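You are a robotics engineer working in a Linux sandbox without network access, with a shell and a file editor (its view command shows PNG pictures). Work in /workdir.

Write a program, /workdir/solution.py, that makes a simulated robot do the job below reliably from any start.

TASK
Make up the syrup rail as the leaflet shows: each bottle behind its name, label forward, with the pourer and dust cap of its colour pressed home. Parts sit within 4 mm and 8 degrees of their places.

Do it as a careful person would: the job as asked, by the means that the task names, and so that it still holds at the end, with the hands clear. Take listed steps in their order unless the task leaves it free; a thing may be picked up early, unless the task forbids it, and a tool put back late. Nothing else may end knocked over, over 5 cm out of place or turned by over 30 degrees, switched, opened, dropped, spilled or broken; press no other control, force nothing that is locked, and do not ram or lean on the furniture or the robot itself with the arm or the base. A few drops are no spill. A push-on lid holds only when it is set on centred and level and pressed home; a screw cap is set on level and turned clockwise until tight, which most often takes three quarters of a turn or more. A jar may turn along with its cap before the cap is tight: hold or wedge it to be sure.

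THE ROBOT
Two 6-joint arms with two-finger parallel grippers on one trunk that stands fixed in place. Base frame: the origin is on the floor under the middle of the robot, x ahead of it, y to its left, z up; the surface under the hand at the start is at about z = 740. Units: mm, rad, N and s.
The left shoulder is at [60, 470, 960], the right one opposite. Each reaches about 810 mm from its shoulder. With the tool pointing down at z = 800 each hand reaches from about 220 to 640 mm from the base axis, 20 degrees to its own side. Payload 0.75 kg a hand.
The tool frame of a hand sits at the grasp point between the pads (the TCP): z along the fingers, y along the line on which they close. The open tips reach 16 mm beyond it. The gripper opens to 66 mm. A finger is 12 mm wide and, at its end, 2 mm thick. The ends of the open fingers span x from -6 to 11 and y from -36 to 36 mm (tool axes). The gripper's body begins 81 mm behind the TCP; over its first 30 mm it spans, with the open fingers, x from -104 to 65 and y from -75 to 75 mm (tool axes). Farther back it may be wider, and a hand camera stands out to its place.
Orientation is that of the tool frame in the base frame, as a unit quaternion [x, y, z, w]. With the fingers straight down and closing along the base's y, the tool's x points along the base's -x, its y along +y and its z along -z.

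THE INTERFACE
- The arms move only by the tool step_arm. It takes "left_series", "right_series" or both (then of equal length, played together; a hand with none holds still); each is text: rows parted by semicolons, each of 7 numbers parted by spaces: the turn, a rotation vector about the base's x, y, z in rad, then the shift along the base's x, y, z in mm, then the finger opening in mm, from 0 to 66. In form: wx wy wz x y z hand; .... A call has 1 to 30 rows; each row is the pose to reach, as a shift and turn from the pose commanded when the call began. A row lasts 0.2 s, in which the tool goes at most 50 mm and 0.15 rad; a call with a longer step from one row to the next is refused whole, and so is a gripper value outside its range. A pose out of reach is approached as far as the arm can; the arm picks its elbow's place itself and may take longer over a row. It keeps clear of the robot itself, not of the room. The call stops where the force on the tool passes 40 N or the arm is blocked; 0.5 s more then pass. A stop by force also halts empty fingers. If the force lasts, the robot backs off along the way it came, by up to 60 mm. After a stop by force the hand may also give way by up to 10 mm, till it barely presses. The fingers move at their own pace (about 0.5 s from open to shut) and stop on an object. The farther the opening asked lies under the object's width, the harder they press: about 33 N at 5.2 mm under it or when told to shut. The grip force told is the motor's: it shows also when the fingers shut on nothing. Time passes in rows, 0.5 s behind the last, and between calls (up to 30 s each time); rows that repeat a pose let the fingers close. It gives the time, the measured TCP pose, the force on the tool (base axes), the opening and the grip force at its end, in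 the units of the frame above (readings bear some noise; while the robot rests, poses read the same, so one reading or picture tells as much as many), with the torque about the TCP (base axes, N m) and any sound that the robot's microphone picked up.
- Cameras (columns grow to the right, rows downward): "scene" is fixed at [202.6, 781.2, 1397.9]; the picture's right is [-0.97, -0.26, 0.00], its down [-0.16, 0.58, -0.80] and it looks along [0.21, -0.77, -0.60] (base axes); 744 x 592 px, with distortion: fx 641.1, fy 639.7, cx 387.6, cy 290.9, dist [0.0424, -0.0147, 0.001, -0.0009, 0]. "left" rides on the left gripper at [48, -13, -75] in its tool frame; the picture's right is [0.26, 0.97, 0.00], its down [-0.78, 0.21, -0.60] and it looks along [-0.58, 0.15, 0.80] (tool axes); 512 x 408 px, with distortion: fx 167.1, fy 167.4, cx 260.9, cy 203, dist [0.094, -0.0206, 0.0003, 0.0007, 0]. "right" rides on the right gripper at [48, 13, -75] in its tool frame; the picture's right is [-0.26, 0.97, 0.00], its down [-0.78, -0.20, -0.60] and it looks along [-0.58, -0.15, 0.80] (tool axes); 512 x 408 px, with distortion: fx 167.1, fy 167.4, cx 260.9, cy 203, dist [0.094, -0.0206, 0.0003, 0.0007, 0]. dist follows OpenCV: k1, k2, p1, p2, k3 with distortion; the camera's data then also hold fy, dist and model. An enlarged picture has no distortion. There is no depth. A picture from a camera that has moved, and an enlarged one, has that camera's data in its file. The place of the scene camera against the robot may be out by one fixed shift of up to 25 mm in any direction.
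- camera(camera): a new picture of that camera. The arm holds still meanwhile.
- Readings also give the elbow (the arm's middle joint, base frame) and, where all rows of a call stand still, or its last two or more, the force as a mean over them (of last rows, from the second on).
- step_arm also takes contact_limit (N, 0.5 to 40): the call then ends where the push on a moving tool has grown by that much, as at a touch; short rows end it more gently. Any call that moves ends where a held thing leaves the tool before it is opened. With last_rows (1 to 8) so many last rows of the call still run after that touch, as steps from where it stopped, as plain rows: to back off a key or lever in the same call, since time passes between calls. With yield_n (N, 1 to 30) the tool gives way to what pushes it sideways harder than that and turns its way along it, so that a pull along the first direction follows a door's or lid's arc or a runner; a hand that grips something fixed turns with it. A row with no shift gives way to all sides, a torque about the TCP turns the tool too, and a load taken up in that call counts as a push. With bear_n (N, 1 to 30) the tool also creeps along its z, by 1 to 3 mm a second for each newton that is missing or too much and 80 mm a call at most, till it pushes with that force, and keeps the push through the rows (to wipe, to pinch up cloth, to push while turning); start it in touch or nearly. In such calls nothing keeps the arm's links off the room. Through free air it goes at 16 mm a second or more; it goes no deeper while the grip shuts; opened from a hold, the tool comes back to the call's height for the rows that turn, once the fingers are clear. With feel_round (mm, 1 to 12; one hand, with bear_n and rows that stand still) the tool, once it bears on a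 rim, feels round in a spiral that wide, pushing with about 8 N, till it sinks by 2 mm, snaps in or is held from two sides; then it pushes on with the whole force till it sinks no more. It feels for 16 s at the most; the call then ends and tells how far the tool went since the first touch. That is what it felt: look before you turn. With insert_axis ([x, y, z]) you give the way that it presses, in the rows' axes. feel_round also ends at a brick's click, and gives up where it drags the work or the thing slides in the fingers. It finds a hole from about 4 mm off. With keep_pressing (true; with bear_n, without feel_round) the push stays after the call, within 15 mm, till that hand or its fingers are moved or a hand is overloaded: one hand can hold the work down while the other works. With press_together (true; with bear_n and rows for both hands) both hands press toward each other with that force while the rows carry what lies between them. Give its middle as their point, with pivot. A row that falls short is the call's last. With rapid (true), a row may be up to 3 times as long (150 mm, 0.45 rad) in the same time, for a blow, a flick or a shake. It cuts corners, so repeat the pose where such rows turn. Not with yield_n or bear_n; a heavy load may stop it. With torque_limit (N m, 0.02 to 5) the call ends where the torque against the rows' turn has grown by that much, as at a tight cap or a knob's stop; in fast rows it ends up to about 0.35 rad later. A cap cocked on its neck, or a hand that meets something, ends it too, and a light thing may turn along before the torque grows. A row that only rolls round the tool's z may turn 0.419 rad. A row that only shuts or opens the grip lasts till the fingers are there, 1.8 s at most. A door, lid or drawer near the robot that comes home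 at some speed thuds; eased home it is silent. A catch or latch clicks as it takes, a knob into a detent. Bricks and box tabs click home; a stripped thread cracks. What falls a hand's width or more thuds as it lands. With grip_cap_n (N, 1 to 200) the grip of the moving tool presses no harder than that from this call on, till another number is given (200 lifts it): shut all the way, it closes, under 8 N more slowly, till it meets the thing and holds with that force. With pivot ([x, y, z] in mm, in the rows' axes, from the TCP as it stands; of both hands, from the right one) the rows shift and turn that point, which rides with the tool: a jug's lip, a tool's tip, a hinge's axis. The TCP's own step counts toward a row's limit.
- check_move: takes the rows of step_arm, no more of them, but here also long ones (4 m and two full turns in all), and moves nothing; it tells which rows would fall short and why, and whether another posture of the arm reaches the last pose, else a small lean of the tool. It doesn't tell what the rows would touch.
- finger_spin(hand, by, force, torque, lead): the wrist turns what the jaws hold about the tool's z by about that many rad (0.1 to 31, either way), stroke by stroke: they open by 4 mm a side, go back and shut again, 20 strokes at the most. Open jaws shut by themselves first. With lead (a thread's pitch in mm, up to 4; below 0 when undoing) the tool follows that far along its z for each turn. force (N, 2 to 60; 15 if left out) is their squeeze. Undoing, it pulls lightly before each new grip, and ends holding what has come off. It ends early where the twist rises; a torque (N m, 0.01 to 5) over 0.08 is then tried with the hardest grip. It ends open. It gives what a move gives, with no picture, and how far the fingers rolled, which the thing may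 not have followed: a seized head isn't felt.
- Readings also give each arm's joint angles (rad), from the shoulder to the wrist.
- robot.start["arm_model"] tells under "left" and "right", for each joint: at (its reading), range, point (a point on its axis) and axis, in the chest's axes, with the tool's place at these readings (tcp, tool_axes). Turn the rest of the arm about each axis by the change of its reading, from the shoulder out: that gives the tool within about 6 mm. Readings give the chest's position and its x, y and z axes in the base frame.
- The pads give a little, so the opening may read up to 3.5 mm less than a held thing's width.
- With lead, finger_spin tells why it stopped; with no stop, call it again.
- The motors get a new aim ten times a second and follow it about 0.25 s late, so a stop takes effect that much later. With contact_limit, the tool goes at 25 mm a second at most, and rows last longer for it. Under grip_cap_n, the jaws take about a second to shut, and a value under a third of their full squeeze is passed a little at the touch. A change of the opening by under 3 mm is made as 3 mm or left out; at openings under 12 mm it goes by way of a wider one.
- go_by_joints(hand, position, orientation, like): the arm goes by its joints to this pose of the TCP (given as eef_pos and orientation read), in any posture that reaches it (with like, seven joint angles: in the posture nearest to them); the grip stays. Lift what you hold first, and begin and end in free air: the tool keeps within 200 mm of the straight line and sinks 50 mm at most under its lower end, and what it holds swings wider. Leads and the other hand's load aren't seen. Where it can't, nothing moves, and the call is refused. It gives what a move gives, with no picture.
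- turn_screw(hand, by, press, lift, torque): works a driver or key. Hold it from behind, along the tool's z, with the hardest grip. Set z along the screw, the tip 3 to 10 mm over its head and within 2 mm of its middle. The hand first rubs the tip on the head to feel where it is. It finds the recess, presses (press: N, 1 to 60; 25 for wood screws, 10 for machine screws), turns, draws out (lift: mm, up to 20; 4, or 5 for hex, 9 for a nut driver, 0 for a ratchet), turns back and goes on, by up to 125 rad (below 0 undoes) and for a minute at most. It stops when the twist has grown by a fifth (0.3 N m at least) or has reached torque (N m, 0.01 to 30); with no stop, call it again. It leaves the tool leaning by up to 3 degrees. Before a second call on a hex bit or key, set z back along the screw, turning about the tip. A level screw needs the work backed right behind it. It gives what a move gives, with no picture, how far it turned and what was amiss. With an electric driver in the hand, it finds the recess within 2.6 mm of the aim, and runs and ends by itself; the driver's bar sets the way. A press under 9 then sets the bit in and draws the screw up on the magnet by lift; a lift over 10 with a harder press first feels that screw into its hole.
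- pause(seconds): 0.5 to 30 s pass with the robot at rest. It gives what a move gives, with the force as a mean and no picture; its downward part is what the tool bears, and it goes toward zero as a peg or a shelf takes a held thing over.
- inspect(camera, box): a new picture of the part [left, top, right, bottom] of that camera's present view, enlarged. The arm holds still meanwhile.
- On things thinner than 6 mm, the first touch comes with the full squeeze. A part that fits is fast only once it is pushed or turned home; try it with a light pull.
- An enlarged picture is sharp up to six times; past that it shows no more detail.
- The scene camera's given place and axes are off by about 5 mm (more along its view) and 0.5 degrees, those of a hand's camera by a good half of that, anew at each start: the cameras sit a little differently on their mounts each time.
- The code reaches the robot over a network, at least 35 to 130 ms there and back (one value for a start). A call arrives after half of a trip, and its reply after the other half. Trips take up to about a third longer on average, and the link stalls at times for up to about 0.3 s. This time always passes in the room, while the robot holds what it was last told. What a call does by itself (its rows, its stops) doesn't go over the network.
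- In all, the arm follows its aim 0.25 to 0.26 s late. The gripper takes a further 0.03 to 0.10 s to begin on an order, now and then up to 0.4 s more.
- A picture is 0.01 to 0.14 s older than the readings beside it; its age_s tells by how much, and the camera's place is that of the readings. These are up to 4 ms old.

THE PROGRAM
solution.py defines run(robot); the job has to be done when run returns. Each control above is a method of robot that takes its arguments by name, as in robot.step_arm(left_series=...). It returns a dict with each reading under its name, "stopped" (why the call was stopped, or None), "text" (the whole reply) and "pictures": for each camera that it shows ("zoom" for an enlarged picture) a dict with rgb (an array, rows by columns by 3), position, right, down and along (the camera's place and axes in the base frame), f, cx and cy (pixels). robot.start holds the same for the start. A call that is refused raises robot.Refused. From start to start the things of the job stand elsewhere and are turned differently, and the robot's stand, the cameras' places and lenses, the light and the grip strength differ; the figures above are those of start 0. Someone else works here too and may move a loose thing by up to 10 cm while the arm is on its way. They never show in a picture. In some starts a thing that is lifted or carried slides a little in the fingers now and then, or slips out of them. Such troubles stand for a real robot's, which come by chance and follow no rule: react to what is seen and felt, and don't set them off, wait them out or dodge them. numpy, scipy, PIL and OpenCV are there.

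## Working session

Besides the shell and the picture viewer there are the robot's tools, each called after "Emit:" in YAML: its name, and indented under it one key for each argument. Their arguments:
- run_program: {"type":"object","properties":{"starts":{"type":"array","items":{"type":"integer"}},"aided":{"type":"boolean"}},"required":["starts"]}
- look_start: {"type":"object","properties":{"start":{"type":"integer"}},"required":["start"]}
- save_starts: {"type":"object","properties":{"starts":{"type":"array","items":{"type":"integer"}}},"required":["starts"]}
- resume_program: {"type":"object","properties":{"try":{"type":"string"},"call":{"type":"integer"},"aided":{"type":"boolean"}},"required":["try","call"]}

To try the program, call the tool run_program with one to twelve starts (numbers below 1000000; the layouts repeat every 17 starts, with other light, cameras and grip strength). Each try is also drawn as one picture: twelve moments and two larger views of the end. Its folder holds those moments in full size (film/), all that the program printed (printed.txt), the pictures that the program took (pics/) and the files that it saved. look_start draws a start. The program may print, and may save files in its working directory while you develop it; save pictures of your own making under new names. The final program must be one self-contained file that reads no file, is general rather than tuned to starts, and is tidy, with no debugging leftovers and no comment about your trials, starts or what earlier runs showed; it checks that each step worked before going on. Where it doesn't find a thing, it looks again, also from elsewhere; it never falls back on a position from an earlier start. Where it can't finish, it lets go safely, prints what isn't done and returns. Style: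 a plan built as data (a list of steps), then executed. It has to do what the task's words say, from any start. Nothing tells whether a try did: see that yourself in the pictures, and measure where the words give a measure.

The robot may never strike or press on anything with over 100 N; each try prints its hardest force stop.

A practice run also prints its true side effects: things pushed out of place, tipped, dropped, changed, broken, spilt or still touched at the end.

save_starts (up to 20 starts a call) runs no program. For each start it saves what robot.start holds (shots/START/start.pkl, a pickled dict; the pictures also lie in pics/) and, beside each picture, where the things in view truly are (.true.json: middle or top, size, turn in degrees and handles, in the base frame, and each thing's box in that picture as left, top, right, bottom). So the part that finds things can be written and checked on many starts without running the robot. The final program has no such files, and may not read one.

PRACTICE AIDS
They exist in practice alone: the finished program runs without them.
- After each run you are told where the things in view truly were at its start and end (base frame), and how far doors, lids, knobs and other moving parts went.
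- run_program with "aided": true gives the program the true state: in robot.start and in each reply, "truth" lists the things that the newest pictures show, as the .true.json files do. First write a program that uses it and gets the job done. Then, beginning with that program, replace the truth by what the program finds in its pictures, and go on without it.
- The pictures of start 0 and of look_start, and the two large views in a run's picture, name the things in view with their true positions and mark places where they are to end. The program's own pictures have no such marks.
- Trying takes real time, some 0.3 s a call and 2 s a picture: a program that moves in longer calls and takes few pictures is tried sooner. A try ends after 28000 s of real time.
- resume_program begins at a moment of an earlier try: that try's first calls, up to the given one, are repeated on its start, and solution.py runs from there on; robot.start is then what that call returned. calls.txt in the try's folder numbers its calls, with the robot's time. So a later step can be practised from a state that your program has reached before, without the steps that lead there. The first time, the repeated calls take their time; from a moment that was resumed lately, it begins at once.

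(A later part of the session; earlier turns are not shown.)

```bash
cd /workdir && cat src/e_plan.py src/f_find.py
```

```text
# ---------------------------------------------------------------- planning

BODY = ((-822, -900, -14), (178, 900, 946))
FINGER_BALLS = [(x, y, z, r) for xs, y, z, r in (((-1, 6), 1, 14.5, 1.5), ((-3, 6), 3, 6, 3), ((-5.5, 6.5), 6, -4, 5),
                                                ((-8, 7), 11, -18, 8), ((-12, 10), 15, -35, 11),
                                                ((-17, 14), 18, -55, 13)) for x in xs]
BODY_BALLS = [(x, y, -88, 23) for x in (-20, 10) for y in (-58, -29, 0, 29, 58)] + [
    (35, 0, -108, 22), (-12, 0, -125, 42), (-55, 0, -120, 28), (-92, 0, -117, 36), (0, 0, -165, 42), (0, 0, -200, 42)]


def hand_balls(hand, opening):
    """Balls that fill the hand, as rows of x, y, z and radius in the tool's frame."""
    finger = np.array(FINGER_BALLS) + [0, opening / 2, 0, 0]
    return np.vstack([finger, finger * [1, -1, 1, 1], BODY_BALLS, (50, 14 * SIDE[hand], -89, 20)])


def part_balls(shape, pose):
    balls = []
    for low, high, radius in shape.rods:
        size = min(radius, (high - low) / 2, 10)
        heights = np.linspace(low + size, high - size, int((high - low) / 22) + 2)
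        for centre in ring(8 if radius > size else 1) * (radius - size):
            balls += [np.r_[apply(pose, centre + UP * z), size + 1] for z in heights]
    return np.array(balls)


class Space:
    """What one arm has to keep clear of: the table, the robot, things, and zones given by two corners.

    Things that have not been found may reach up to the height unseen.
    """

    def __init__(self, hand, things, zones, unseen=-np.inf):
        self.hand, self.unseen = hand, unseen
        self.boxes = [(inverse(thing.pose @ frame(thing.shape.middle)), thing.shape.size / 2)
                      for thing in things if not isinstance(thing, Part)]
        self.boxes += [(frame(-np.add(low, high) / 2), np.subtract(high, low) / 2) for low, high in [BODY] + zones]
        rods = [np.r_[apply(thing.pose, UP * (low + high) / 2), thing.pose[:3, 2], radius, (high - low) / 2]
                for thing in things if isinstance(thing, Part) for low, high, radius in thing.shape.rods]
        rods += [np.r_[SHOULDER[h], UP, 100, 70] for h in HANDS]
        rods.append(np.r_[150, 560 * SIDE[hand], 1250, UP, 230, 230])
        self.rods = np.array(rods)

    def distance(self, points):
        """From points to the nearest thing other than the table."""
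        flat = points.reshape(-1, 3)
        middle = (flat.min(0) + flat.max(0)) / 2
        rods = self.rods[(np.abs(self.rods[:, :3] - middle) - (flat.max(0) - middle)).max(1)
                         < norm(self.rods[:, 6:]) + 90]
        along = flat @ rods[:, 3:6].T - (rods[:, :3] * rods[:, 3:6]).sum(1)
        square = (flat ** 2).sum(1)[:, None] - 2 * flat @ rods[:, :3].T + (rods[:, :3] ** 2).sum(1)
        out, beyond = np.sqrt(np.maximum(square - along ** 2, 0)) - rods[:, 6], np.abs(along) - rods[:, 7]
        nearest = np.where((out > 0) & (beyond > 0), np.hypot(out, beyond), np.maximum(out, beyond)).min(1, initial=90)
        for pose, half in self.boxes:
            if norm(np.maximum(np.abs(apply(pose, middle)) - half, 0)) > norm(flat.max(0) - middle) + 90:
                continue
            beyond = np.abs(apply(pose, flat)) - half
            nearest = np.minimum(nearest, norm(np.maximum(beyond, 0)) + np.minimum(beyond.max(1), 0))
        return nearest.reshape(points.shape[:-1])

    def room(self, q, balls):
        return self.rooms(q, balls).min(1)

    def rooms(self, q, balls):
        """The least clearance in each posture from what is known, and from what is unseen.

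        The fingertips may come close to what lies under them.
        """
        tool, points, _ = chain(self.hand, q)
        elbow, wrist = points[:, 2:3], points[:, 3:4]
        centres = np.concatenate([apply(tool, balls[:, :3]), wrist + (elbow - wrist) * np.c_[[0.2, 0.4, 0.6]]], 1)
        radii = np.r_[balls[:, 3], [42] * 3]
        centres[..., 2] += np.where(radii < 4, 8, 0)
        known = np.minimum(self.distance(centres), centres[..., 2] - TABLE)
        return np.c_[(known - radii).min(1), (centres[..., 2] - self.unseen - radii).min(1)]

    def route(self, start, goal, balls, upright=None):
        """A short list of postures from start to goal; upright is a tool direction to keep up."""
        hand = self.hand
        ends = forward(hand, np.array([start, goal]))
        poses = forward(hand, start + np.c_[[0, 0.2, 0.4, 0.6, 0.8, 1]] * (goal - start))
        if upright is not None:
            for pose in poses:
                pose[:3, :3] = swing(pose[:3, :3] @ upright, UP) @ pose[:3, :3]
        inward = -level(heading(poses[:, :3, 3] - SHOULDER[hand]))
        ahead = np.array([-1.0, 0, 0])
        nodes = solve(hand, np.vstack([shifted(poses, UP * up + away) for up in (0, 35, 80, 130, 190)
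                                       for away in (0, inward * 60, inward * 140, inward * -70, ahead * 90)]))
        nodes = nodes[usable(nodes)]
        end_rooms = self.rooms(np.array([start, goal]), balls)
        least = None if upright is None else min(np.cos(0.2), *(ends[:, 2, :3] @ upright - 0.01))
        for margin in (20, 9):
            def clear(q):
                tools = forward(hand, q)
                needed = end_rooms - 1.5 + 0.15 * norm(tools[:, None, :3, 3] - ends[:, :3, 3])[..., None]
                fine = (self.rooms(q, balls) > np.minimum(needed.min(1), margin)).all(1)
                return fine if upright is None else fine & (tools[:, 2, :3] @ upright > least)

            path = shortest(hand, np.vstack([start, goal, nodes[clear(nodes)]]), clear)
            if path is not None:
                return path
        raise Trouble("no clear way was found")


def shortest(hand, nodes, clear):
    """The cheapest way from the first node to the second, checking only the edges that it needs."""
    places = forward(hand, nodes)[:, :3, 3]
    lengths = norm(places[:, None] - places) + 90 * np.abs(nodes[:, None] - nodes).max(2)
    costs, checked = lengths + 40, set()
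    for _ in range(2500):
        total, before = dijkstra(costs, indices=1, return_predecessors=True)
        if total[0] > 1e5:
            break
        path = [0]
        while path[-1] != 1:
            path.append(before[path[-1]])
        for i, j in zip(path, path[1:]):
            if (i, j) not in checked:
                shares = np.linspace(0, 1, int(lengths[i, j] / 14) + 3)[1:-1, None]
                if not clear(nodes[i] + shares * (nodes[j] - nodes[i])).all():
                    costs[i, j] = costs[j, i] = 1e6
                    break
                checked.add((i, j))
        else:
            return nodes[path[1:]]
    return None


SPINS = 24
SPUN = frame(0 * UP, turn(2, np.arange(SPINS) * 2 * np.pi / SPINS))
STANDOFF, LIFT, LEG_COST = 60.0, 20.0, 4.0


def backed(tool, by):
    return tool @ frame(-UP * by)


def hold_costs(space, tools, opening, sink):
    """How awkward it is to come to each tool pose with open fingers and to lift there; inf where it can't be done."""
    stages = np.array([tools, backed(tools, STANDOFF / 2), backed(tools, STANDOFF), shifted(tools, UP * (sink + LIFT))])
    q = solve(space.hand, stages)
    with np.errstate(invalid="ignore"):
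        fine = usable(q, 0.03).all(0) & (np.abs(q - q[0]).max((0, -1)) < 0.8) & (tools[..., 2, 2] < 0.1)
    costs = np.full(fine.shape, np.inf)
    if fine.any():
        q = q[:, fine]
        room = space.room(q.reshape(-1, 6), hand_balls(space.hand, opening)).reshape(4, -1).min(0)
        ends = np.maximum(1 - np.minimum(q - JOINT_LOW, JOINT_HIGH - q) / 0.3, 0) ** 2
        strain = 1.5 * ends.sum(2).max(0) + 3 * np.maximum(1 - q[0, :, 2], 0) + 0.15 * np.abs(q[0][:, [3, 5]]).sum(1)
        costs[fine] = np.where(room > 3, strain + np.maximum(18 - room, 0) ** 2 / 45, np.inf)
    return costs


def placing(pose, held, tool, keyed):
    """The tool pose nearest to tool that brings a held part to pose; keyed, in its turn about its axis too."""
    axes = swing(tool[:3, :3] @ held[:3, 2], pose[:3, 2]) @ tool[:3, :3]
    if keyed:
        axes = pose[:3, :3] @ held[:3, :3].T
    return frame(pose[:3, 3] - axes @ held[:3, 3], axes)


class Itinerary:
    """The cheapest way of a part to its home: in one hold, or set down on the way and taken anew.

    stops: pairs of a place where it may be set down and what that costs.
    """

    def __init__(self, part, spaces, stops):
        self.part, self.spaces = part, spaces
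        self.places = [Place(part.pose, sink=part.place.sink), part.home] + [place for place, _ in stops]
        tolls = np.array([np.inf, np.inf] + [toll for _, toll in stops])
        self.grips = part.kind.grips + part.kind.fallen * (not part.upright)
        self.holds = list(itertools.product(spaces, self.grips))
        self.costs = np.stack([self.costs_at(place) for place in self.places], 1)
        costs = self.costs if part.kind is BOTTLES else self.costs.min(2, keepdims=True)
        steps = np.arange(costs.shape[2])
        costs = costs[:, :, (steps[:, None] + steps) % len(steps)]
        extras = LEG_COST + np.array([grip.cost for _, grip in self.holds])[:, None]
        self.onward = np.full((len(self.places), len(steps)), np.inf)
        for _ in range(4):
            self.onward[1, 0] = 0.0
            carried = extras + (costs + self.onward[:, None]).min((1, 3))
            self.onward = tolls[:, None] + (costs + carried[:, None, :, None]).min((0, 2))
        self.onward[1, 0] = 0.0
        totals = self.costs[:, 0] + carried
        hold, spin = np.unravel_index(totals.argmin(), totals.shape)
        self.cost, (self.hand, self.grip) = totals[hold, spin], self.holds[hold]
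        self.held = inverse(SPUN[spin] @ self.grip.tool)

    def costs_at(self, place):
        """The cost of each hold at each spin of the part in a place."""
        grips = self.grips
        tools = place.pose @ SPUN @ np.array([grip.tool for grip in grips])[:, None]
        openings = np.array([grip.opening for grip in grips])
        costs = np.zeros((len(self.spaces), len(grips), SPINS))
        for (k, space), opening in itertools.product(enumerate(self.spaces.values()), set(openings)):
            costs[k, openings == opening] = hold_costs(space, tools[openings == opening], opening, place.sink)
        costs[:, [not self.part.kind.suits(grip, place) for grip in grips]] = np.inf
        return costs.reshape(-1, SPINS)

    def next_stop(self, held, failed):
        """The best place for the part as it now lies in the hand, and its pose there; None if there is none."""
        best, space = (np.inf, None), self.spaces[self.hand]
        for place, onward in sorted(zip(self.places, self.onward), key=lambda entry: entry[1].min()):
            if onward.min() < best[0] and place not in failed and self.part.kind.suits(self.grip, place):
                poses = place.pose @ SPUN
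                totals = onward + hold_costs(space, poses @ inverse(held), self.grip.opening, place.sink)
                if totals.min() < best[0]:
                    best = (totals.min(), (place, poses[totals.argmin()]))
        return best[1]

# ---------------------------------------------------------------- finding things

CELL, TABLE_DEPTH = 4.0, 580.0
FIELD = np.stack(np.meshgrid(np.arange(180, 860, CELL), np.arange(-760, 760, CELL), [0.0], indexing="ij"), -1)[:, :, 0]


def on_field(image, points):
    index = np.clip((points[..., :2] - FIELD[0, 0, :2]) / CELL + 0.5, 0, np.array(image.shape) - 1).astype(int)
    return image[index[..., 0], index[..., 1]]


def from_above(views, heights, measure, without=(), top=None):
    """A measure of the colour all over the field at some heights: its mean over the views, 0 where unseen.

    With top, only what is seen against the white table counts.
    """
    points = FIELD + UP * (TABLE + np.reshape(heights, (-1, 1, 1, 1)))
    total, count = 0.0, 0.3
    for view in views:
        pixels = view.pixels(points)
        shown = view.at(~view.hidden(without), pixels)
        if top is not None:
            farther = (view.eye[2] - TABLE) / np.maximum(view.eye[2] - points[..., 2:], 1)
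            behind = view.eye + (points - view.eye) * farther
            shown &= (on_field(top, behind) > 0) & (top > 0)
        total, count = total + shown * view.at(measure(view.rgb), pixels), count + shown
    return np.float32(total / count)


def blurred(image, width):
    return cv2.GaussianBlur(image, (0, 0), width / CELL)


def peaks(image, least, spacing):
    """The field's points where an image is highest, best first."""
    image, found = image.copy(), []
    while image.max() > least and len(found) < 16:
        found.append(FIELD[np.unravel_index(image.argmax(), image.shape)] + UP * TABLE)
        image[norm(FIELD[..., :2] - found[-1][:2]) < spacing] = least
    return found


def flat(pose, height):
    """The same pose set level at a height."""
    return frame(np.r_[pose[:2, 3], height], turn(2, heading(pose[:3, 0])))


def bar_guesses(image, size):
    """Likely poses of a bar that lies across the table and is high in the image, the likeliest first."""
    (length, width), guesses = np.array(size[:2]) / 2, []
    span = np.arange(-62, 63) * CELL
    window = np.stack(np.meshgrid(span, span, [0.0], indexing="ij"), -1)[:, :, 0]
    for yaw in np.radians(np.arange(-132, -47, 3)):
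        x, y, _ = np.moveaxis(window @ turn(2, yaw), -1, 0)
        within, beyond, beside = np.abs(x) < length, np.abs(np.abs(x) - length - 20) < 14, np.abs(y) < width
        areas = (within & beside, within & (np.abs(y - width - 18) < 12), within & (np.abs(y + width + 22) < 12),
                 beyond & beside)
        bar, back, front, ends = (cv2.filter2D(image, -1, np.float32(area / area.sum()), borderType=cv2.BORDER_CONSTANT)
                                  for area in areas)
        score = 2.2 * bar - 1.5 * np.maximum(back, front) - 0.7 * ends
        i = np.unravel_index(score.argmax(), score.shape)
        guesses.append((score[i], frame(FIELD[i] + UP * TABLE, turn(2, yaw))))
    guesses.sort(key=lambda guess: -guess[0])
    return [pose for k, (_, pose) in enumerate(guesses)
            if all(norm(pose[:3, 3] - other[:3, 3]) > 30 for _, other in guesses[:k])][:3]


def find_holder(views, shape, without, least):
    """The pose of the rail or the block, or None."""
    height = shape.size[2]
    for guess in bar_guesses(from_above(views, height, darkness, without)[0], shape.size):
        guess = shifted(guess, UP * height)
        near = sorted((view for view in views if view.at(~view.blind, view.pixels(guess[:3, 3]))),
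                      key=lambda view: norm(view.eye - guess[:3, 3]))[:4]
        fits = []
        for view in near:
            blind = view.hidden(without)
            fit = Fit(view, shape, guess, (30, 0.1), search=35, blind=blind)
            fits += [fit] + [Fit(view, shape, fit.pose @ frame(hole), (10, 0.05), search=8, blind=blind)
                             for hole in shape.holes[[1, 3]]]
        fits = [fit for fit in fits if fit.match > least and fit.seen > 0.45]
        if fits:
            return flat(max(fits, key=lambda fit: fit.match * fit.seen ** 0.3).pose, TABLE + height)
    return None


def find_top(views, rail):
    """How far each point of the field lies inside the edge of the white table on which the rail stands."""
    white = cv2.erode(np.uint8(from_above(views, 0, darkness)[0] < -0.4), np.ones((5, 5), np.uint8))
    _, labels = cv2.connectedComponents(white)
    around = (np.abs(apply(inverse(rail), FIELD))[..., :2] < RAIL.size[:2] / 2 + 150).all(-1)
    cells = np.argwhere(np.isin(labels, labels[around & (white > 0)]))[:, ::-1]
    back = cells[:, 1].min() + TABLE_DEPTH / CELL
    top = np.zeros_like(white)
    corners = [[cells[:, 0].min(), back], [cells[:, 0].max(), back]]
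    cv2.fillConvexPoly(top, cv2.convexHull(np.int32(np.r_[cells, corners])), 1)
    return cv2.distanceTransform(top, cv2.DIST_L2, 3) * CELL


def find_leaflet(views, rail):
    """The pose of the leaflet: the leaning plane behind the rail on which all views show the same print."""
    prints = []
    for view in views:
        grey, shown = view.rgb.mean(2), np.float32(~view.blind)
        paper = cv2.GaussianBlur(grey * shown, (0, 0), 6) / (cv2.GaussianBlur(shown, (0, 0), 6) + 1e-3)
        prints.append(np.clip(cv2.GaussianBlur(grey - paper, (0, 0), 1), -0.15, 0.15) * shown)

    def agreement(foot, yaw, reach, step):
        pose = frame(foot, turn(2, yaw)) @ LEAFLET.lean
        across = np.arange(-reach, reach + 1, step)
        points = apply(pose, np.stack(np.meshgrid(across, [0.0], np.arange(15, 295, 9), indexing="ij"), -1)[:, 0])
        values = np.array([view.at(image, view.pixels(points)) for view, image in zip(views, prints)])
        columns = np.cbrt((values.sum(0) ** 2 - (values ** 2).sum(0)).sum(1))
        width = int(LEAFLET.size[0] / step)
        sums = np.convolve(columns, np.hanning(width + 2)[1:-1] ** 0.2, "valid") * step
        return sums.max(), apply(pose, [across[sums.argmax()] + (width - 1) * step / 2, 0, 0]), yaw

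    best = max((agreement([rail[0, 3] + behind, 0, TABLE], yaw, 450, 12) for behind in range(40, 280, 12)
                for yaw in np.radians(np.arange(-110, -69, 4))), key=lambda entry: entry[0])
    _, foot, yaw = max((agreement(best[1] + [behind, 0, 0], best[2] + yaw, 270, 4) for behind in range(-8, 9, 4)
                        for yaw in np.radians(np.arange(-3, 4))), key=lambda entry: entry[0])
    return frame(foot, turn(2, yaw)) @ LEAFLET.lean


def bottle_guesses(views, without, top):
    return peaks(blurred(from_above(views, (15, 45, 75), darkness, without, top).mean(0), 14), 0.3, 48)


def agreed(fits):
    """The place on which fits from several views agree."""
    weights = [np.linalg.inv(np.linalg.inv(fit.weight)[:3, :3] + 4 * np.eye(3)) for fit in fits]
    return np.linalg.solve(sum(weights), sum(w @ fit.pose[:3, 3] for w, fit in zip(weights, fits)))


def read_label(fits, colour):
    """How much of a label of this colour shows on a fitted bottle, its heading and the doubt of that."""
    angles, evidence = np.radians(np.arange(360)), np.zeros(360)
    for fit in fits:
        view, normals = fit.view, level(angles) @ swing(UP, fit.pose[:3, 2]).T
        points = fit.pose[:3, 3] + 25 * normals + np.multiply.outer([42, 45, 58, 75, 79], fit.pose[:3, 2])[:, None]
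        across = view.eye - fit.pose[:3, 3]
        across -= fit.pose[:3, 2] * (across @ fit.pose[:3, 2])
        facing = (unit(across - 25 * normals) * normals).sum(1)
        pixels = view.pixels(points)
        shown = view.at(fit.open, pixels)
        share = (tinted(view.at(view.rgb, pixels), colour) & shown).sum(0) / np.maximum(shown.sum(0), 1)
        evidence += np.clip(facing - 0.25, 0, 1) * (shown.sum(0) > 1) * (2 * share - 1) * view.scale(points[2, 0])
    scores = (np.abs(wrap(angles[:, None] - angles)) < LABEL_SPAN) @ evidence
    scale = np.abs(evidence).max() + 1e-6
    best = angles[scores.argmax()]
    misses = wrap(angles[scores >= scores.max() - 0.8 * scale] - best)
    return np.maximum(evidence, 0).sum() / scale, best + (misses.max() + misses.min()) / 2, np.ptp(misses) / 2 + 0.01


def find_fallen(view, point, blind):
    """The score and fit of a bottle near a point: standing, lying, propped up or lying on the rail."""
    def score(fit):
        tones = view.rgb[view.paint(BOTTLE, fit.pose) & fit.open].min(1)
        broadside = norm(np.cross(fit.pose[:3, 2], unit(apply(fit.pose, BOTTLE.middle) - view.eye)))
        shares = np.array([(tones < 0.3).sum() / (len(tones) + 1), fit.seen, broadside])
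        return fit.match * np.minimum(shares / 0.6, 1).prod()

    places = [BOTTLES.standing(point)] + [BOTTLES.lying(point, yaw, lies) for yaw in np.arange(36) * np.pi / 18
                                          for lies in (BOTTLES.lies, (42, 1.9), (55, np.pi / 2))]
    fits = [Fit(view, BOTTLE, place.pose, (50, 50, 8, 0.2, 0.2, 0.3), search=70, blind=blind) for place in places]
    fit = max((fit.polished() for fit in sorted(fits, key=score)[-4:]), key=score)
    return score(fit), fit


def recognise(view, part, places, blind, loose=False):
    """The score, place and pose of the best of some ways in which a pourer or cap may rest in the middle of a view.

    The score lies above zero where the part is recognised.
    """
    shows, size = np.uint8(tinted(view.rgb, part.colour) & ~blind), part.shape.length / 12
    count, labels, stats, centres = cv2.connectedComponentsWithStats(shows)
    if count < 2:
        return -1.0, None, None
    label = 1 + (stats[1:, 4] / (1 + (norm(centres[1:] - view.size / 2) / 100) ** 2)).argmax()
    shows, tries = labels == label, []

    def overlap(pose):
        model = view.paint(part.shape, pose, TINT) & ~blind
        return (model & shows).sum() / (model | shows).sum()

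    for place in places:
        pose = place.pose
        for _ in range(3):
            model = np.argwhere(view.paint(part.shape, pose, TINT) & ~blind)
            if len(model):
                a, b = view.ground([model.mean(0)[::-1], centres[label]], apply(pose, part.shape.middle)[2])
                pose = shifted(pose, b - a)
        if place.base is None or norm(pose[:3, 3] - place.pose[:3, 3]) < 15:
            tries.append((overlap(pose), place, pose))
    spread = (9, 9, 9, 0.25, 0.25, 0.25) if loose else (size + 2.5, size + 2.5, 2.5, 0.03, 0.03, 0.15)
    fits = [(Fit(view, part.shape, pose, spread, part.colour, size, blind, place.sunk), place)
            for _, place, pose in sorted(tries, key=lambda entry: -entry[0])[:48 if loose else 8]]
    fits.sort(key=lambda entry: -overlap(entry[0].pose) * entry[0].match)
    fits = [(fit.polished(), place) for fit, place in fits[:3]]
    results = [(min(overlap(fit.pose), 0.9) * fit.match - part.kind.likeness, place, fit.pose) for fit, place in fits]
    return max(results, key=lambda result: result[0], default=(-1.0, None, None))
```

```bash
cd /workdir && cat src/g_bench.py
```

```text
# ---------------------------------------------------------------- the bench

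PARK = (300, 500, 1080, 0.0, 0.1)
LOOKOUTS = [(410, 110, 1040, -0.2, 0.0), (470, 330, 1040, -1.2, 0.0), (540, 470, 1040, -1.9, 0.0),
            (540, 370, 1040, 0.1, 0.0), (450, 140, 1040, 1.3, 0.0), (310, 250, 1040, 0.0, 0.0)]
LOOKOUT_SHIFTS = [(0, 0, 0, 0, 0), (-40, 60, -20, 0.5, 0.2), (30, -40, -10, -0.4, 0.25)]
RAIL_VIEWS = [(-40, 110, 985, -0.6, 0.4), (-60, 0, 975, -0.3, 0.75), (-110, 40, 1000, -1.2, 0.5),
              (-150, 60, 975, -0.1, 1.0), (-90, 200, 1000, -1.5, 0.35)]
HEADINGS = np.arange(24) * np.pi / 12
UNSEEN = TABLE + 150


def posture(hand, x, y, z, yaw, tilt, about=(0, 0)):
    """Joint angles for a pose given for the left hand, mirrored for the right."""
    k = -SIDE[hand]
    return solve(hand, frame([about[0] + x, about[1] + k * y, z], tool_axes(k * yaw, tilt)))


def parked(arm):
    return np.abs(arm.joints - posture(arm.hand, *PARK)).max() < 0.15


class Bench:
    """What is known of the things on the table, and the arms that look at them."""

    def __init__(self, robot):
        self.arms = {hand: Arm(robot, hand) for hand in HANDS}
        self.rail, self.block = Thing("rail", RAIL), Thing("pourer block", BLOCK)
        self.leaflet = Thing("leaflet", LEAFLET)
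        self.top, self.zones, self.views, self.parts, self.active = None, [], [], [], None
        facing = turn(2, -np.pi / 2)
        wells = [Place(frame(hole - UP * RAIL.depth, facing), self.rail, RAIL.depth, RAIL.depth) for hole in RAIL.holes]
        sockets = [Place(frame(hole - UP * BLOCK.depth), self.block, BLOCK.depth, 19.5) for hole in BLOCK.holes]
        self.holes = {BOTTLES: wells, POURERS: sockets, CAPS: []}
        for colour, well in zip(SYRUPS, wells):
            bottle = Part(BOTTLES, colour, Place(well.local, self.rail, well.sink, well.sunk))
            pourer = Part(POURERS, colour, Place(frame(UP * 120), bottle, 20, 19.5))
            self.parts += [bottle, pourer, Part(CAPS, colour, Place(frame(UP * 40), pourer, 28))]

    def things(self, *but):
        return [thing for thing in [self.rail, self.block, self.leaflet] + self.parts
                if thing.pose is not None and thing not in but]

    def missing(self, *kinds):
        return [part for part in self.parts if part.kind in kinds and not part.sure]

    def space(self, hand, *but):
        unseen = not self.rail.sure or any(part not in but for part in self.missing(BOTTLES))
        return Space(hand, self.things(*but), self.zones, UNSEEN if unseen else -np.inf)

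    # ---- going about

    def travel(self, arm, goal):
        """Takes an arm to a posture by a clear way, with the other arm parked; an open bottle goes slowly."""
        self.park(self.arms[HANDS[arm.hand == "left"]])
        part, self.active = arm.part, arm
        bottle = part is not None and part.kind is BOTTLES
        upright = arm.held[:3, 2] if bottle and part.upright else None
        arm.follow(self.space(arm.hand, part).route(arm.joints, goal, arm.balls, upright), 14 if bottle else 32)

    def park(self, arm):
        if not parked(arm):
            arm.follow(self.space(arm.hand).route(arm.joints, posture(arm.hand, *PARK), arm.balls))

    def free(self, arm, q, margin=15):
        return usable(q) and self.space(arm.hand, arm.part).room(q[None], arm.balls)[0] > margin

    def face(self, point, side=None, reach=150, but=()):
        """Brings a hand to where its camera sees a point freely, if need be from one side; gives its arm."""
        tools = backed(frame(point, tool_axes(HEADINGS[:, None], [0, 0.3, 0.6, 0.9])).reshape(-1, 4, 4), reach)
        best = (np.inf, None, None)
        for hand, arm in self.arms.items():
            q = solve(hand, tools)
            q = q[usable(q, 0.05)]
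            if not len(q):
                continue
            sights = (forward(hand, q) @ arm.mount)[:, :3, 3] - point
            rays = point + UP * 10 + sights[:, None] * np.linspace(0.15, 0.9, 12)[:, None]
            blocked = np.maximum(18 - Space(hand, self.things(*but), []).distance(rays).min(1), 0)
            costs = (np.abs(q - arm.joints).max(1) + 0.2 * blocked + 1.5 * parked(arm)
                     + 4 * np.abs(unit(sights)[:, 2] - (0.85 if side is None else 0.7)))
            if side is not None:
                costs += 5 * np.abs(wrap(heading(sights) - side))
            costs[self.space(hand).room(q, hand_balls(hand, 66)) < 22] = np.inf
            if costs.min() < best[0]:
                best = (costs.min(), arm, q[costs.argmin()])
        _, arm, q = best
        if arm is not None:
            arm.opening = 66
            self.travel(arm, q)
        return arm

    def tour(self, shift):
        views = []
        for hand, arm in self.arms.items():
            arm.opening = 66
            for lookout in LOOKOUTS:
                q = posture(hand, *np.add(lookout, shift))
                if self.free(arm, q):
                    self.travel(arm, q)
                    views.append(arm.look())
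        return views

    # ---- the first look

    def start(self):
        """Looks over the table with both hands and measures how the arms and cameras are off."""
        shots = []
        for arm in self.arms.values():
            self.park(arm)
        for hand, arm in self.arms.items():
            mounts = []
            for shift in LOOKOUT_SHIFTS:
                for k, lookout in enumerate(LOOKOUTS):
                    arm.opening = 34 + 7 * (k % 3)
                    self.travel(arm, posture(hand, *np.add(lookout, shift)))
                    if not mounts:
                        arm.balance()
                    mounts.append(arm.find_fingers())
                    arm.grip(66)
                    shots.append((arm, arm.reading, arm.look()))
                    if self.rail.pose is None:
                        self.rail.pose = find_holder([shots[-1][2]], RAIL, (), 0.8)
                if self.rail.pose is not None:
                    break
            else:
                raise Trouble("the rail was not found")
            arm.mount[:3, 3] = np.median([pose[:3, 3] for _, pose in sorted(mounts, key=lambda m: -m[0])[:4]], 0)
            arm.opening = 20
            for lookout in RAIL_VIEWS:
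                q = posture(hand, *lookout, about=self.rail.pose[:2, 3])
                if self.free(arm, q):
                    self.travel(arm, q)
                    shots.append((arm, arm.reading, arm.look()))
        self.calibrate(shots)
        self.views = [view for _, _, view in shots]
        self.top = find_top(self.views, self.rail.pose)
        self.leaflet.pose = find_leaflet(self.views, self.rail.pose)
        self.rail.sure = self.leaflet.sure = True
        (front, right, _), (_, left, _) = FIELD[self.top > 0].min(0), FIELD[self.top > 0].max(0)
        self.zones = [((front + 520, -1200, 700), (1400, 1200, 1600)), ((0, left + 40, 700), (1400, 1200, 900)),
                      ((0, -1200, 700), (1400, right - 40, 900))]

    def calibrate(self, shots):
        sightings = []
        for arm, reading, view in shots:
            view.pose = forward(arm.hand, reading) @ arm.mount
            fit = Fit(view, RAIL, self.rail.pose, (40, 0.1), search=50)
            if fit.match > 0.75 and fit.seen > 0.3:
                sightings.append(sighting(arm.hand, reading, fit))
        self.rail.pose, errors = calibrate(self.arms, sightings, self.rail.pose)
        for hand, arm in self.arms.items():
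            arm.offsets = errors[hand][:6]
            arm.mount = frame(0 * UP, rot(errors[hand][6:])) @ arm.mount
        for arm, reading, view in shots:
            view.pose = forward(arm.hand, reading + arm.offsets) @ arm.mount

    # ---- finding what is missing

    def lost(self):
        return [thing for thing in [self.rail, self.block] + self.parts if not thing.sure and thing.searches < 2]

    def locate(self):
        """Finds every thing that is not surely placed: near where it was, then from more and more lookouts."""
        self.look_in_holes(70)
        for shift in [None] + LOOKOUT_SHIFTS:
            if not self.lost():
                return
            views, self.views = self.views or (self.look_around(self.lost()) if shift is None else self.tour(shift)), []
            if views:
                self.find_holders(views)
                self.find_bottles(views)
                for colour, point in self.colours_by_side(views):
                    wanted = [part for part in self.missing(POURERS, CAPS) if part.colour == colour]
                    self.identify(wanted, point + UP * 15)
        self.look_in_holes(np.inf)
        for thing in self.lost():
            thing.searches += 1

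    def look_in_holes(self, within):
        """Looks for each lost part in the holes and on the part that lie so near to where it was last seen."""
        for part in [part for part in self.lost() if isinstance(part, Part) and part.pose is not None]:
            for place in self.seats(part, part.pose[:3, 3], within):
                if not part.sure:
                    self.look_in(part, place)

    def look_in(self, part, place):
        """Takes a close look whether a part sits in a place, or leans in its mouth."""
        probe = Thing("", part.shape, place.pose)
        arm = self.face(probe.middle, None, 110 + part.shape.length / 2, [part])
        if not arm:
            return
        view = arm.look(probe.envelope(25))
        blind = view.hidden([other for other in self.known() if isinstance(other, Part) and other is not place.base
                             and norm(other.middle - view.eye) < norm(probe.middle - view.eye)])
        fits = [Fit(view, part.shape, place.pose, (5, 0.02), part.colour, 10, blind, place.sunk)]
        if fits[0].match < 0.8:
            fits += [Fit(view, part.shape, pose, (5, 0.08), part.colour, 8, blind, place.sunk)
                     for pose in place.leaning()]
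        fit = best_of(fits)
        note("again", part.name, round(fit.match, 2), round(np.degrees(np.arccos(fit.pose[2, 2]))), fit=fit)
        if fit.match > 0.65 and fit.seen > 0.4:
            part.rest(place if fit.pose[2, 2] > np.cos(0.07) else place.rim, fit.pose)
            part.doubt = np.pi

    def look_around(self, lost):
        views = []
        for thing in [thing for thing in lost if thing.pose is not None][:3]:
            for side in (2.0, np.pi, -2.0):
                arm = self.face(np.r_[thing.middle[:2], TABLE + 40], side, 230, lost)
                views += [arm.look()] if arm else []
        return views

    def known(self, *but):
        return [thing for thing in self.things(*but) if thing.sure]

    def find_holders(self, views):
        for holder, least in ((self.rail, 0.7), (self.block, 0.6)):
            load = [part for part in self.parts if self.carrier(part) is holder]
            pose = None if holder.sure else find_holder(views, holder.shape, self.known(*load), least)
            if pose is not None:
                for part in load:
                    part.pose = pose @ inverse(holder.pose) @ part.pose
                holder.pose, holder.sure = pose, True

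    def carrier(self, part):
        base = part.place and part.place.base
        return self.carrier(base) if isinstance(base, Part) else base

    def stack(self, part):
        """The part and those that sit on it."""
        above = [other for other in self.parts if other.place is not None and other.place.base is part]
        return [part] + [thing for other in above for thing in self.stack(other)]

    def vacant(self, kind, part=None):
        """The holes of the rail or the block that hold no other part."""
        return [place for place in self.holes[kind] if place.base.sure and all(
            norm(other.pose[:3, 3] - place.pose[:3, 3]) > 20 for other in self.known(part) if isinstance(other, Part))]

    def seats(self, part, point, within):
        """The holes and the part near a point that a part may sit in or on, the nearest first."""
        places = self.vacant(part.kind, part)
        if part.kind is not BOTTLES and part.home.base.seated:
            places.append(part.home)
        distances = {place: norm(place.pose[:2, 3] - point[:2]) for place in places}
        return sorted((place for place in places if distances[place] < within), key=distances.get)

    def rests(self, part, point):
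        """The ways in which a part may be resting near a point."""
        lying = [part.kind.lying(point, yaw) for yaw in HEADINGS]
        return self.seats(part, point, 25) or [part.kind.standing(point)] + lying

    def find_bottles(self, views):
        if not self.missing(BOTTLES):
            return
        known, found = self.known(), []
        guesses = [Thing("", BOTTLE, self.rests(self.missing(BOTTLES)[0], point)[0].pose)
                   for point in bottle_guesses(views, known, self.top)]
        for guess in guesses:
            others = [thing for thing in guesses + known if thing is not guess and thing.shape is BOTTLE]
            fits = [Fit(view, BOTTLE, guess.pose, (10, 10, 2, 0.01, 0.01, 0.01), search=14, blind=view.hidden(others))
                    for view in views if norm(view.eye - guess.middle) < 650]
            fits = [fit for fit in fits if fit.match > 0.75 and fit.seen > 0.4]
            if len(fits) >= 2 + (len(views) > 8):
                guess.pose = frame(np.r_[agreed(fits)[:2], guess.pose[2, 3]])
                found.append((guess, fits))
        found.sort(key=lambda entry: -max(read_label(entry[1], colour)[0] for colour in HUES))
        for k, (guess, fits) in enumerate(found):
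            self.name_bottle(guess, fits, [other for other, _ in found[k + 1:]])
        dark = peaks(blurred(from_above(views, 25, darkness, self.known(), self.top)[0], 14), 0.5, 90)
        last = [part.middle for part in self.missing(BOTTLES) if part.pose is not None]
        for point in last + [point for point in dark if on_field(self.top, point) > 30][:3]:
            if self.missing(BOTTLES):
                self.pick_out_bottle(np.r_[point[:2], TABLE + 30])

    def pick_out_bottle(self, point):
        """Takes a close look near a point for a missing bottle that may have fallen over."""
        wanted = self.missing(BOTTLES)
        arm = self.face(point, reach=260, but=wanted + [self.block])
        if not arm:
            return
        view = arm.look(point + CORNERS * (90, 90, 40))
        score, fit = find_fallen(view, point, view.hidden([thing for thing in self.known() if thing.shape is BOTTLE]))
        note("fallen", round(score, 2), round(fit.match, 2), apply(fit.pose, BOTTLE.middle).round(), round(np.degrees(np.arccos(fit.pose[2, 2]))), fit=fit)
        if score > BOTTLES.likeness:
            model = view.paint(BOTTLE, fit.pose) & fit.open
            part = max(wanted, key=lambda part: tinted(view.rgb[model], part.colour).sum())
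            place = self.rests(part, fit.pose[:3, 3])[0] if fit.pose[2, 2] > 0.9 else Place(fit.pose)
            part.rest(place, place.pose)
            part.doubt = np.pi

    def name_bottle(self, guess, fits, others):
        """Tells a bottle by its label, from further sides where none shows; the last one needs no label."""
        for side in (0, 0.9, -0.9, None):
            wanted = self.missing(BOTTLES)
            if not wanted:
                return
            labels = {part: read_label(fits, part.colour) for part in wanted}
            part = max(labels, key=labels.get)
            amount, yaw, doubt = labels[part]
            if amount > 3 or (len(wanted) == 1 and not others):
                pose = guess.pose @ frame(0 * UP, turn(2, yaw))
                part.rest(self.rests(part, pose[:3, 3])[0], pose)
                part.doubt = doubt
                return
            arm = side is not None and self.face(guess.middle, yaw + side, 200)
            if arm:
                view = arm.look(guess.envelope(20))
                fit = Fit(view, BOTTLE, guess.pose, (6, 6, 2, 0.01, 0.01, 0.01), search=10)
                fits = fits + ([fit] if fit.match > 0.5 else [])

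    def colours_by_side(self, views):
        """Pairs of a colour that is missing and the spots where it shows, from right to left."""
        spots = []
        for colour in {part.colour for part in self.missing(POURERS, CAPS)}:
            without = [thing for thing in self.known(self.block)
                       if thing.shape in (RAIL, BOTTLE, LEAFLET) or thing.colour == colour]
            layers = from_above(views, (10, 28), lambda rgb: tinted(rgb, colour), without, self.top)
            points = peaks(np.maximum(*(blurred(layer, 5) for layer in layers)), 0.12, 40)[:4]
            spots += [(rank > 1, point[1], colour, point) for rank, point in enumerate(points)]
        return [spot[2:] for spot in sorted(spots, key=lambda spot: spot[:2])]

    def identify(self, parts, point):
        """Takes a close look at a point, and places that of some pourers and caps which shows there."""
        arm = parts and self.face(point, but=parts + [self.block])
        if not arm:
            return
        view = arm.look(point + CORNERS * 38)
        blind = view.hidden([thing for thing in self.known(self.block, self.leaflet)
                             if thing.shape in (RAIL, BOTTLE) or thing.colour == parts[0].colour])
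        results = [(*recognise(view, part, self.rests(part, point), blind), part) for part in parts]
        if max(result[0] for result in results) < 0.08:
            results += [(*recognise(view, part, part.kind.askew(point), blind, True), part) for part in parts]
        score, place, pose, part = max(results, key=lambda result: result[0])
        note("identify", part.name, round(score, 2), len(results), view=view, shapes=[(part.shape, pose)] if place else [])
        if score > 0:
            part.rest(place, pose)
            part.doubt = np.pi

    def glance(self, arm):
        """Checks in a wide picture that the loose things in view still stand where they stood."""
        view = arm.look()
        moved = [thing for thing in self.known(self.leaflet)
                 if view.faces(thing.middle) and norm(thing.middle - view.eye) < 450 and self.gone(view, thing)]
        for thing in moved:
            note("gone", thing.name, view=view, shapes=[(thing.shape, thing.pose)])
            thing.sure = False
        if moved:
            raise Trouble("this is not where it was: " + ", ".join(thing.name for thing in moved))

    def gone(self, view, thing):
        """Whether a picture shows that a thing that rested on the table has left its spot."""
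        if isinstance(thing, Part) and (thing.place.base is not None or thing.propped):
            return False
        distance = norm(thing.middle - view.eye) + 30 if isinstance(thing, Part) else np.inf
        blind = view.hidden([part for part in self.things(thing)
                             if isinstance(part, Part) and norm(part.middle - view.eye) < distance], 5)
        if thing.shape not in (POURER, CAP):
            fit = Fit(view, thing.shape, thing.pose, (5, 0.01), search=7, blind=blind)
            return fit.seen > 0.5 and (fit.match < 0.45 or norm(fit.pose[:2, 3] - thing.pose[:2, 3]) > 15)
        around = view.paint(thing.shape, thing.pose, TINT, int(1 + 6 * view.scale(thing.middle)))
        area = view.paint(thing.shape, thing.pose, TINT).sum()
        in_sight = view.at(~blind, view.pixels(thing.envelope(8))).all() and area > 30
        return in_sight and (tinted(view.rgb, thing.colour) & around).sum() < 0.2 * area
```

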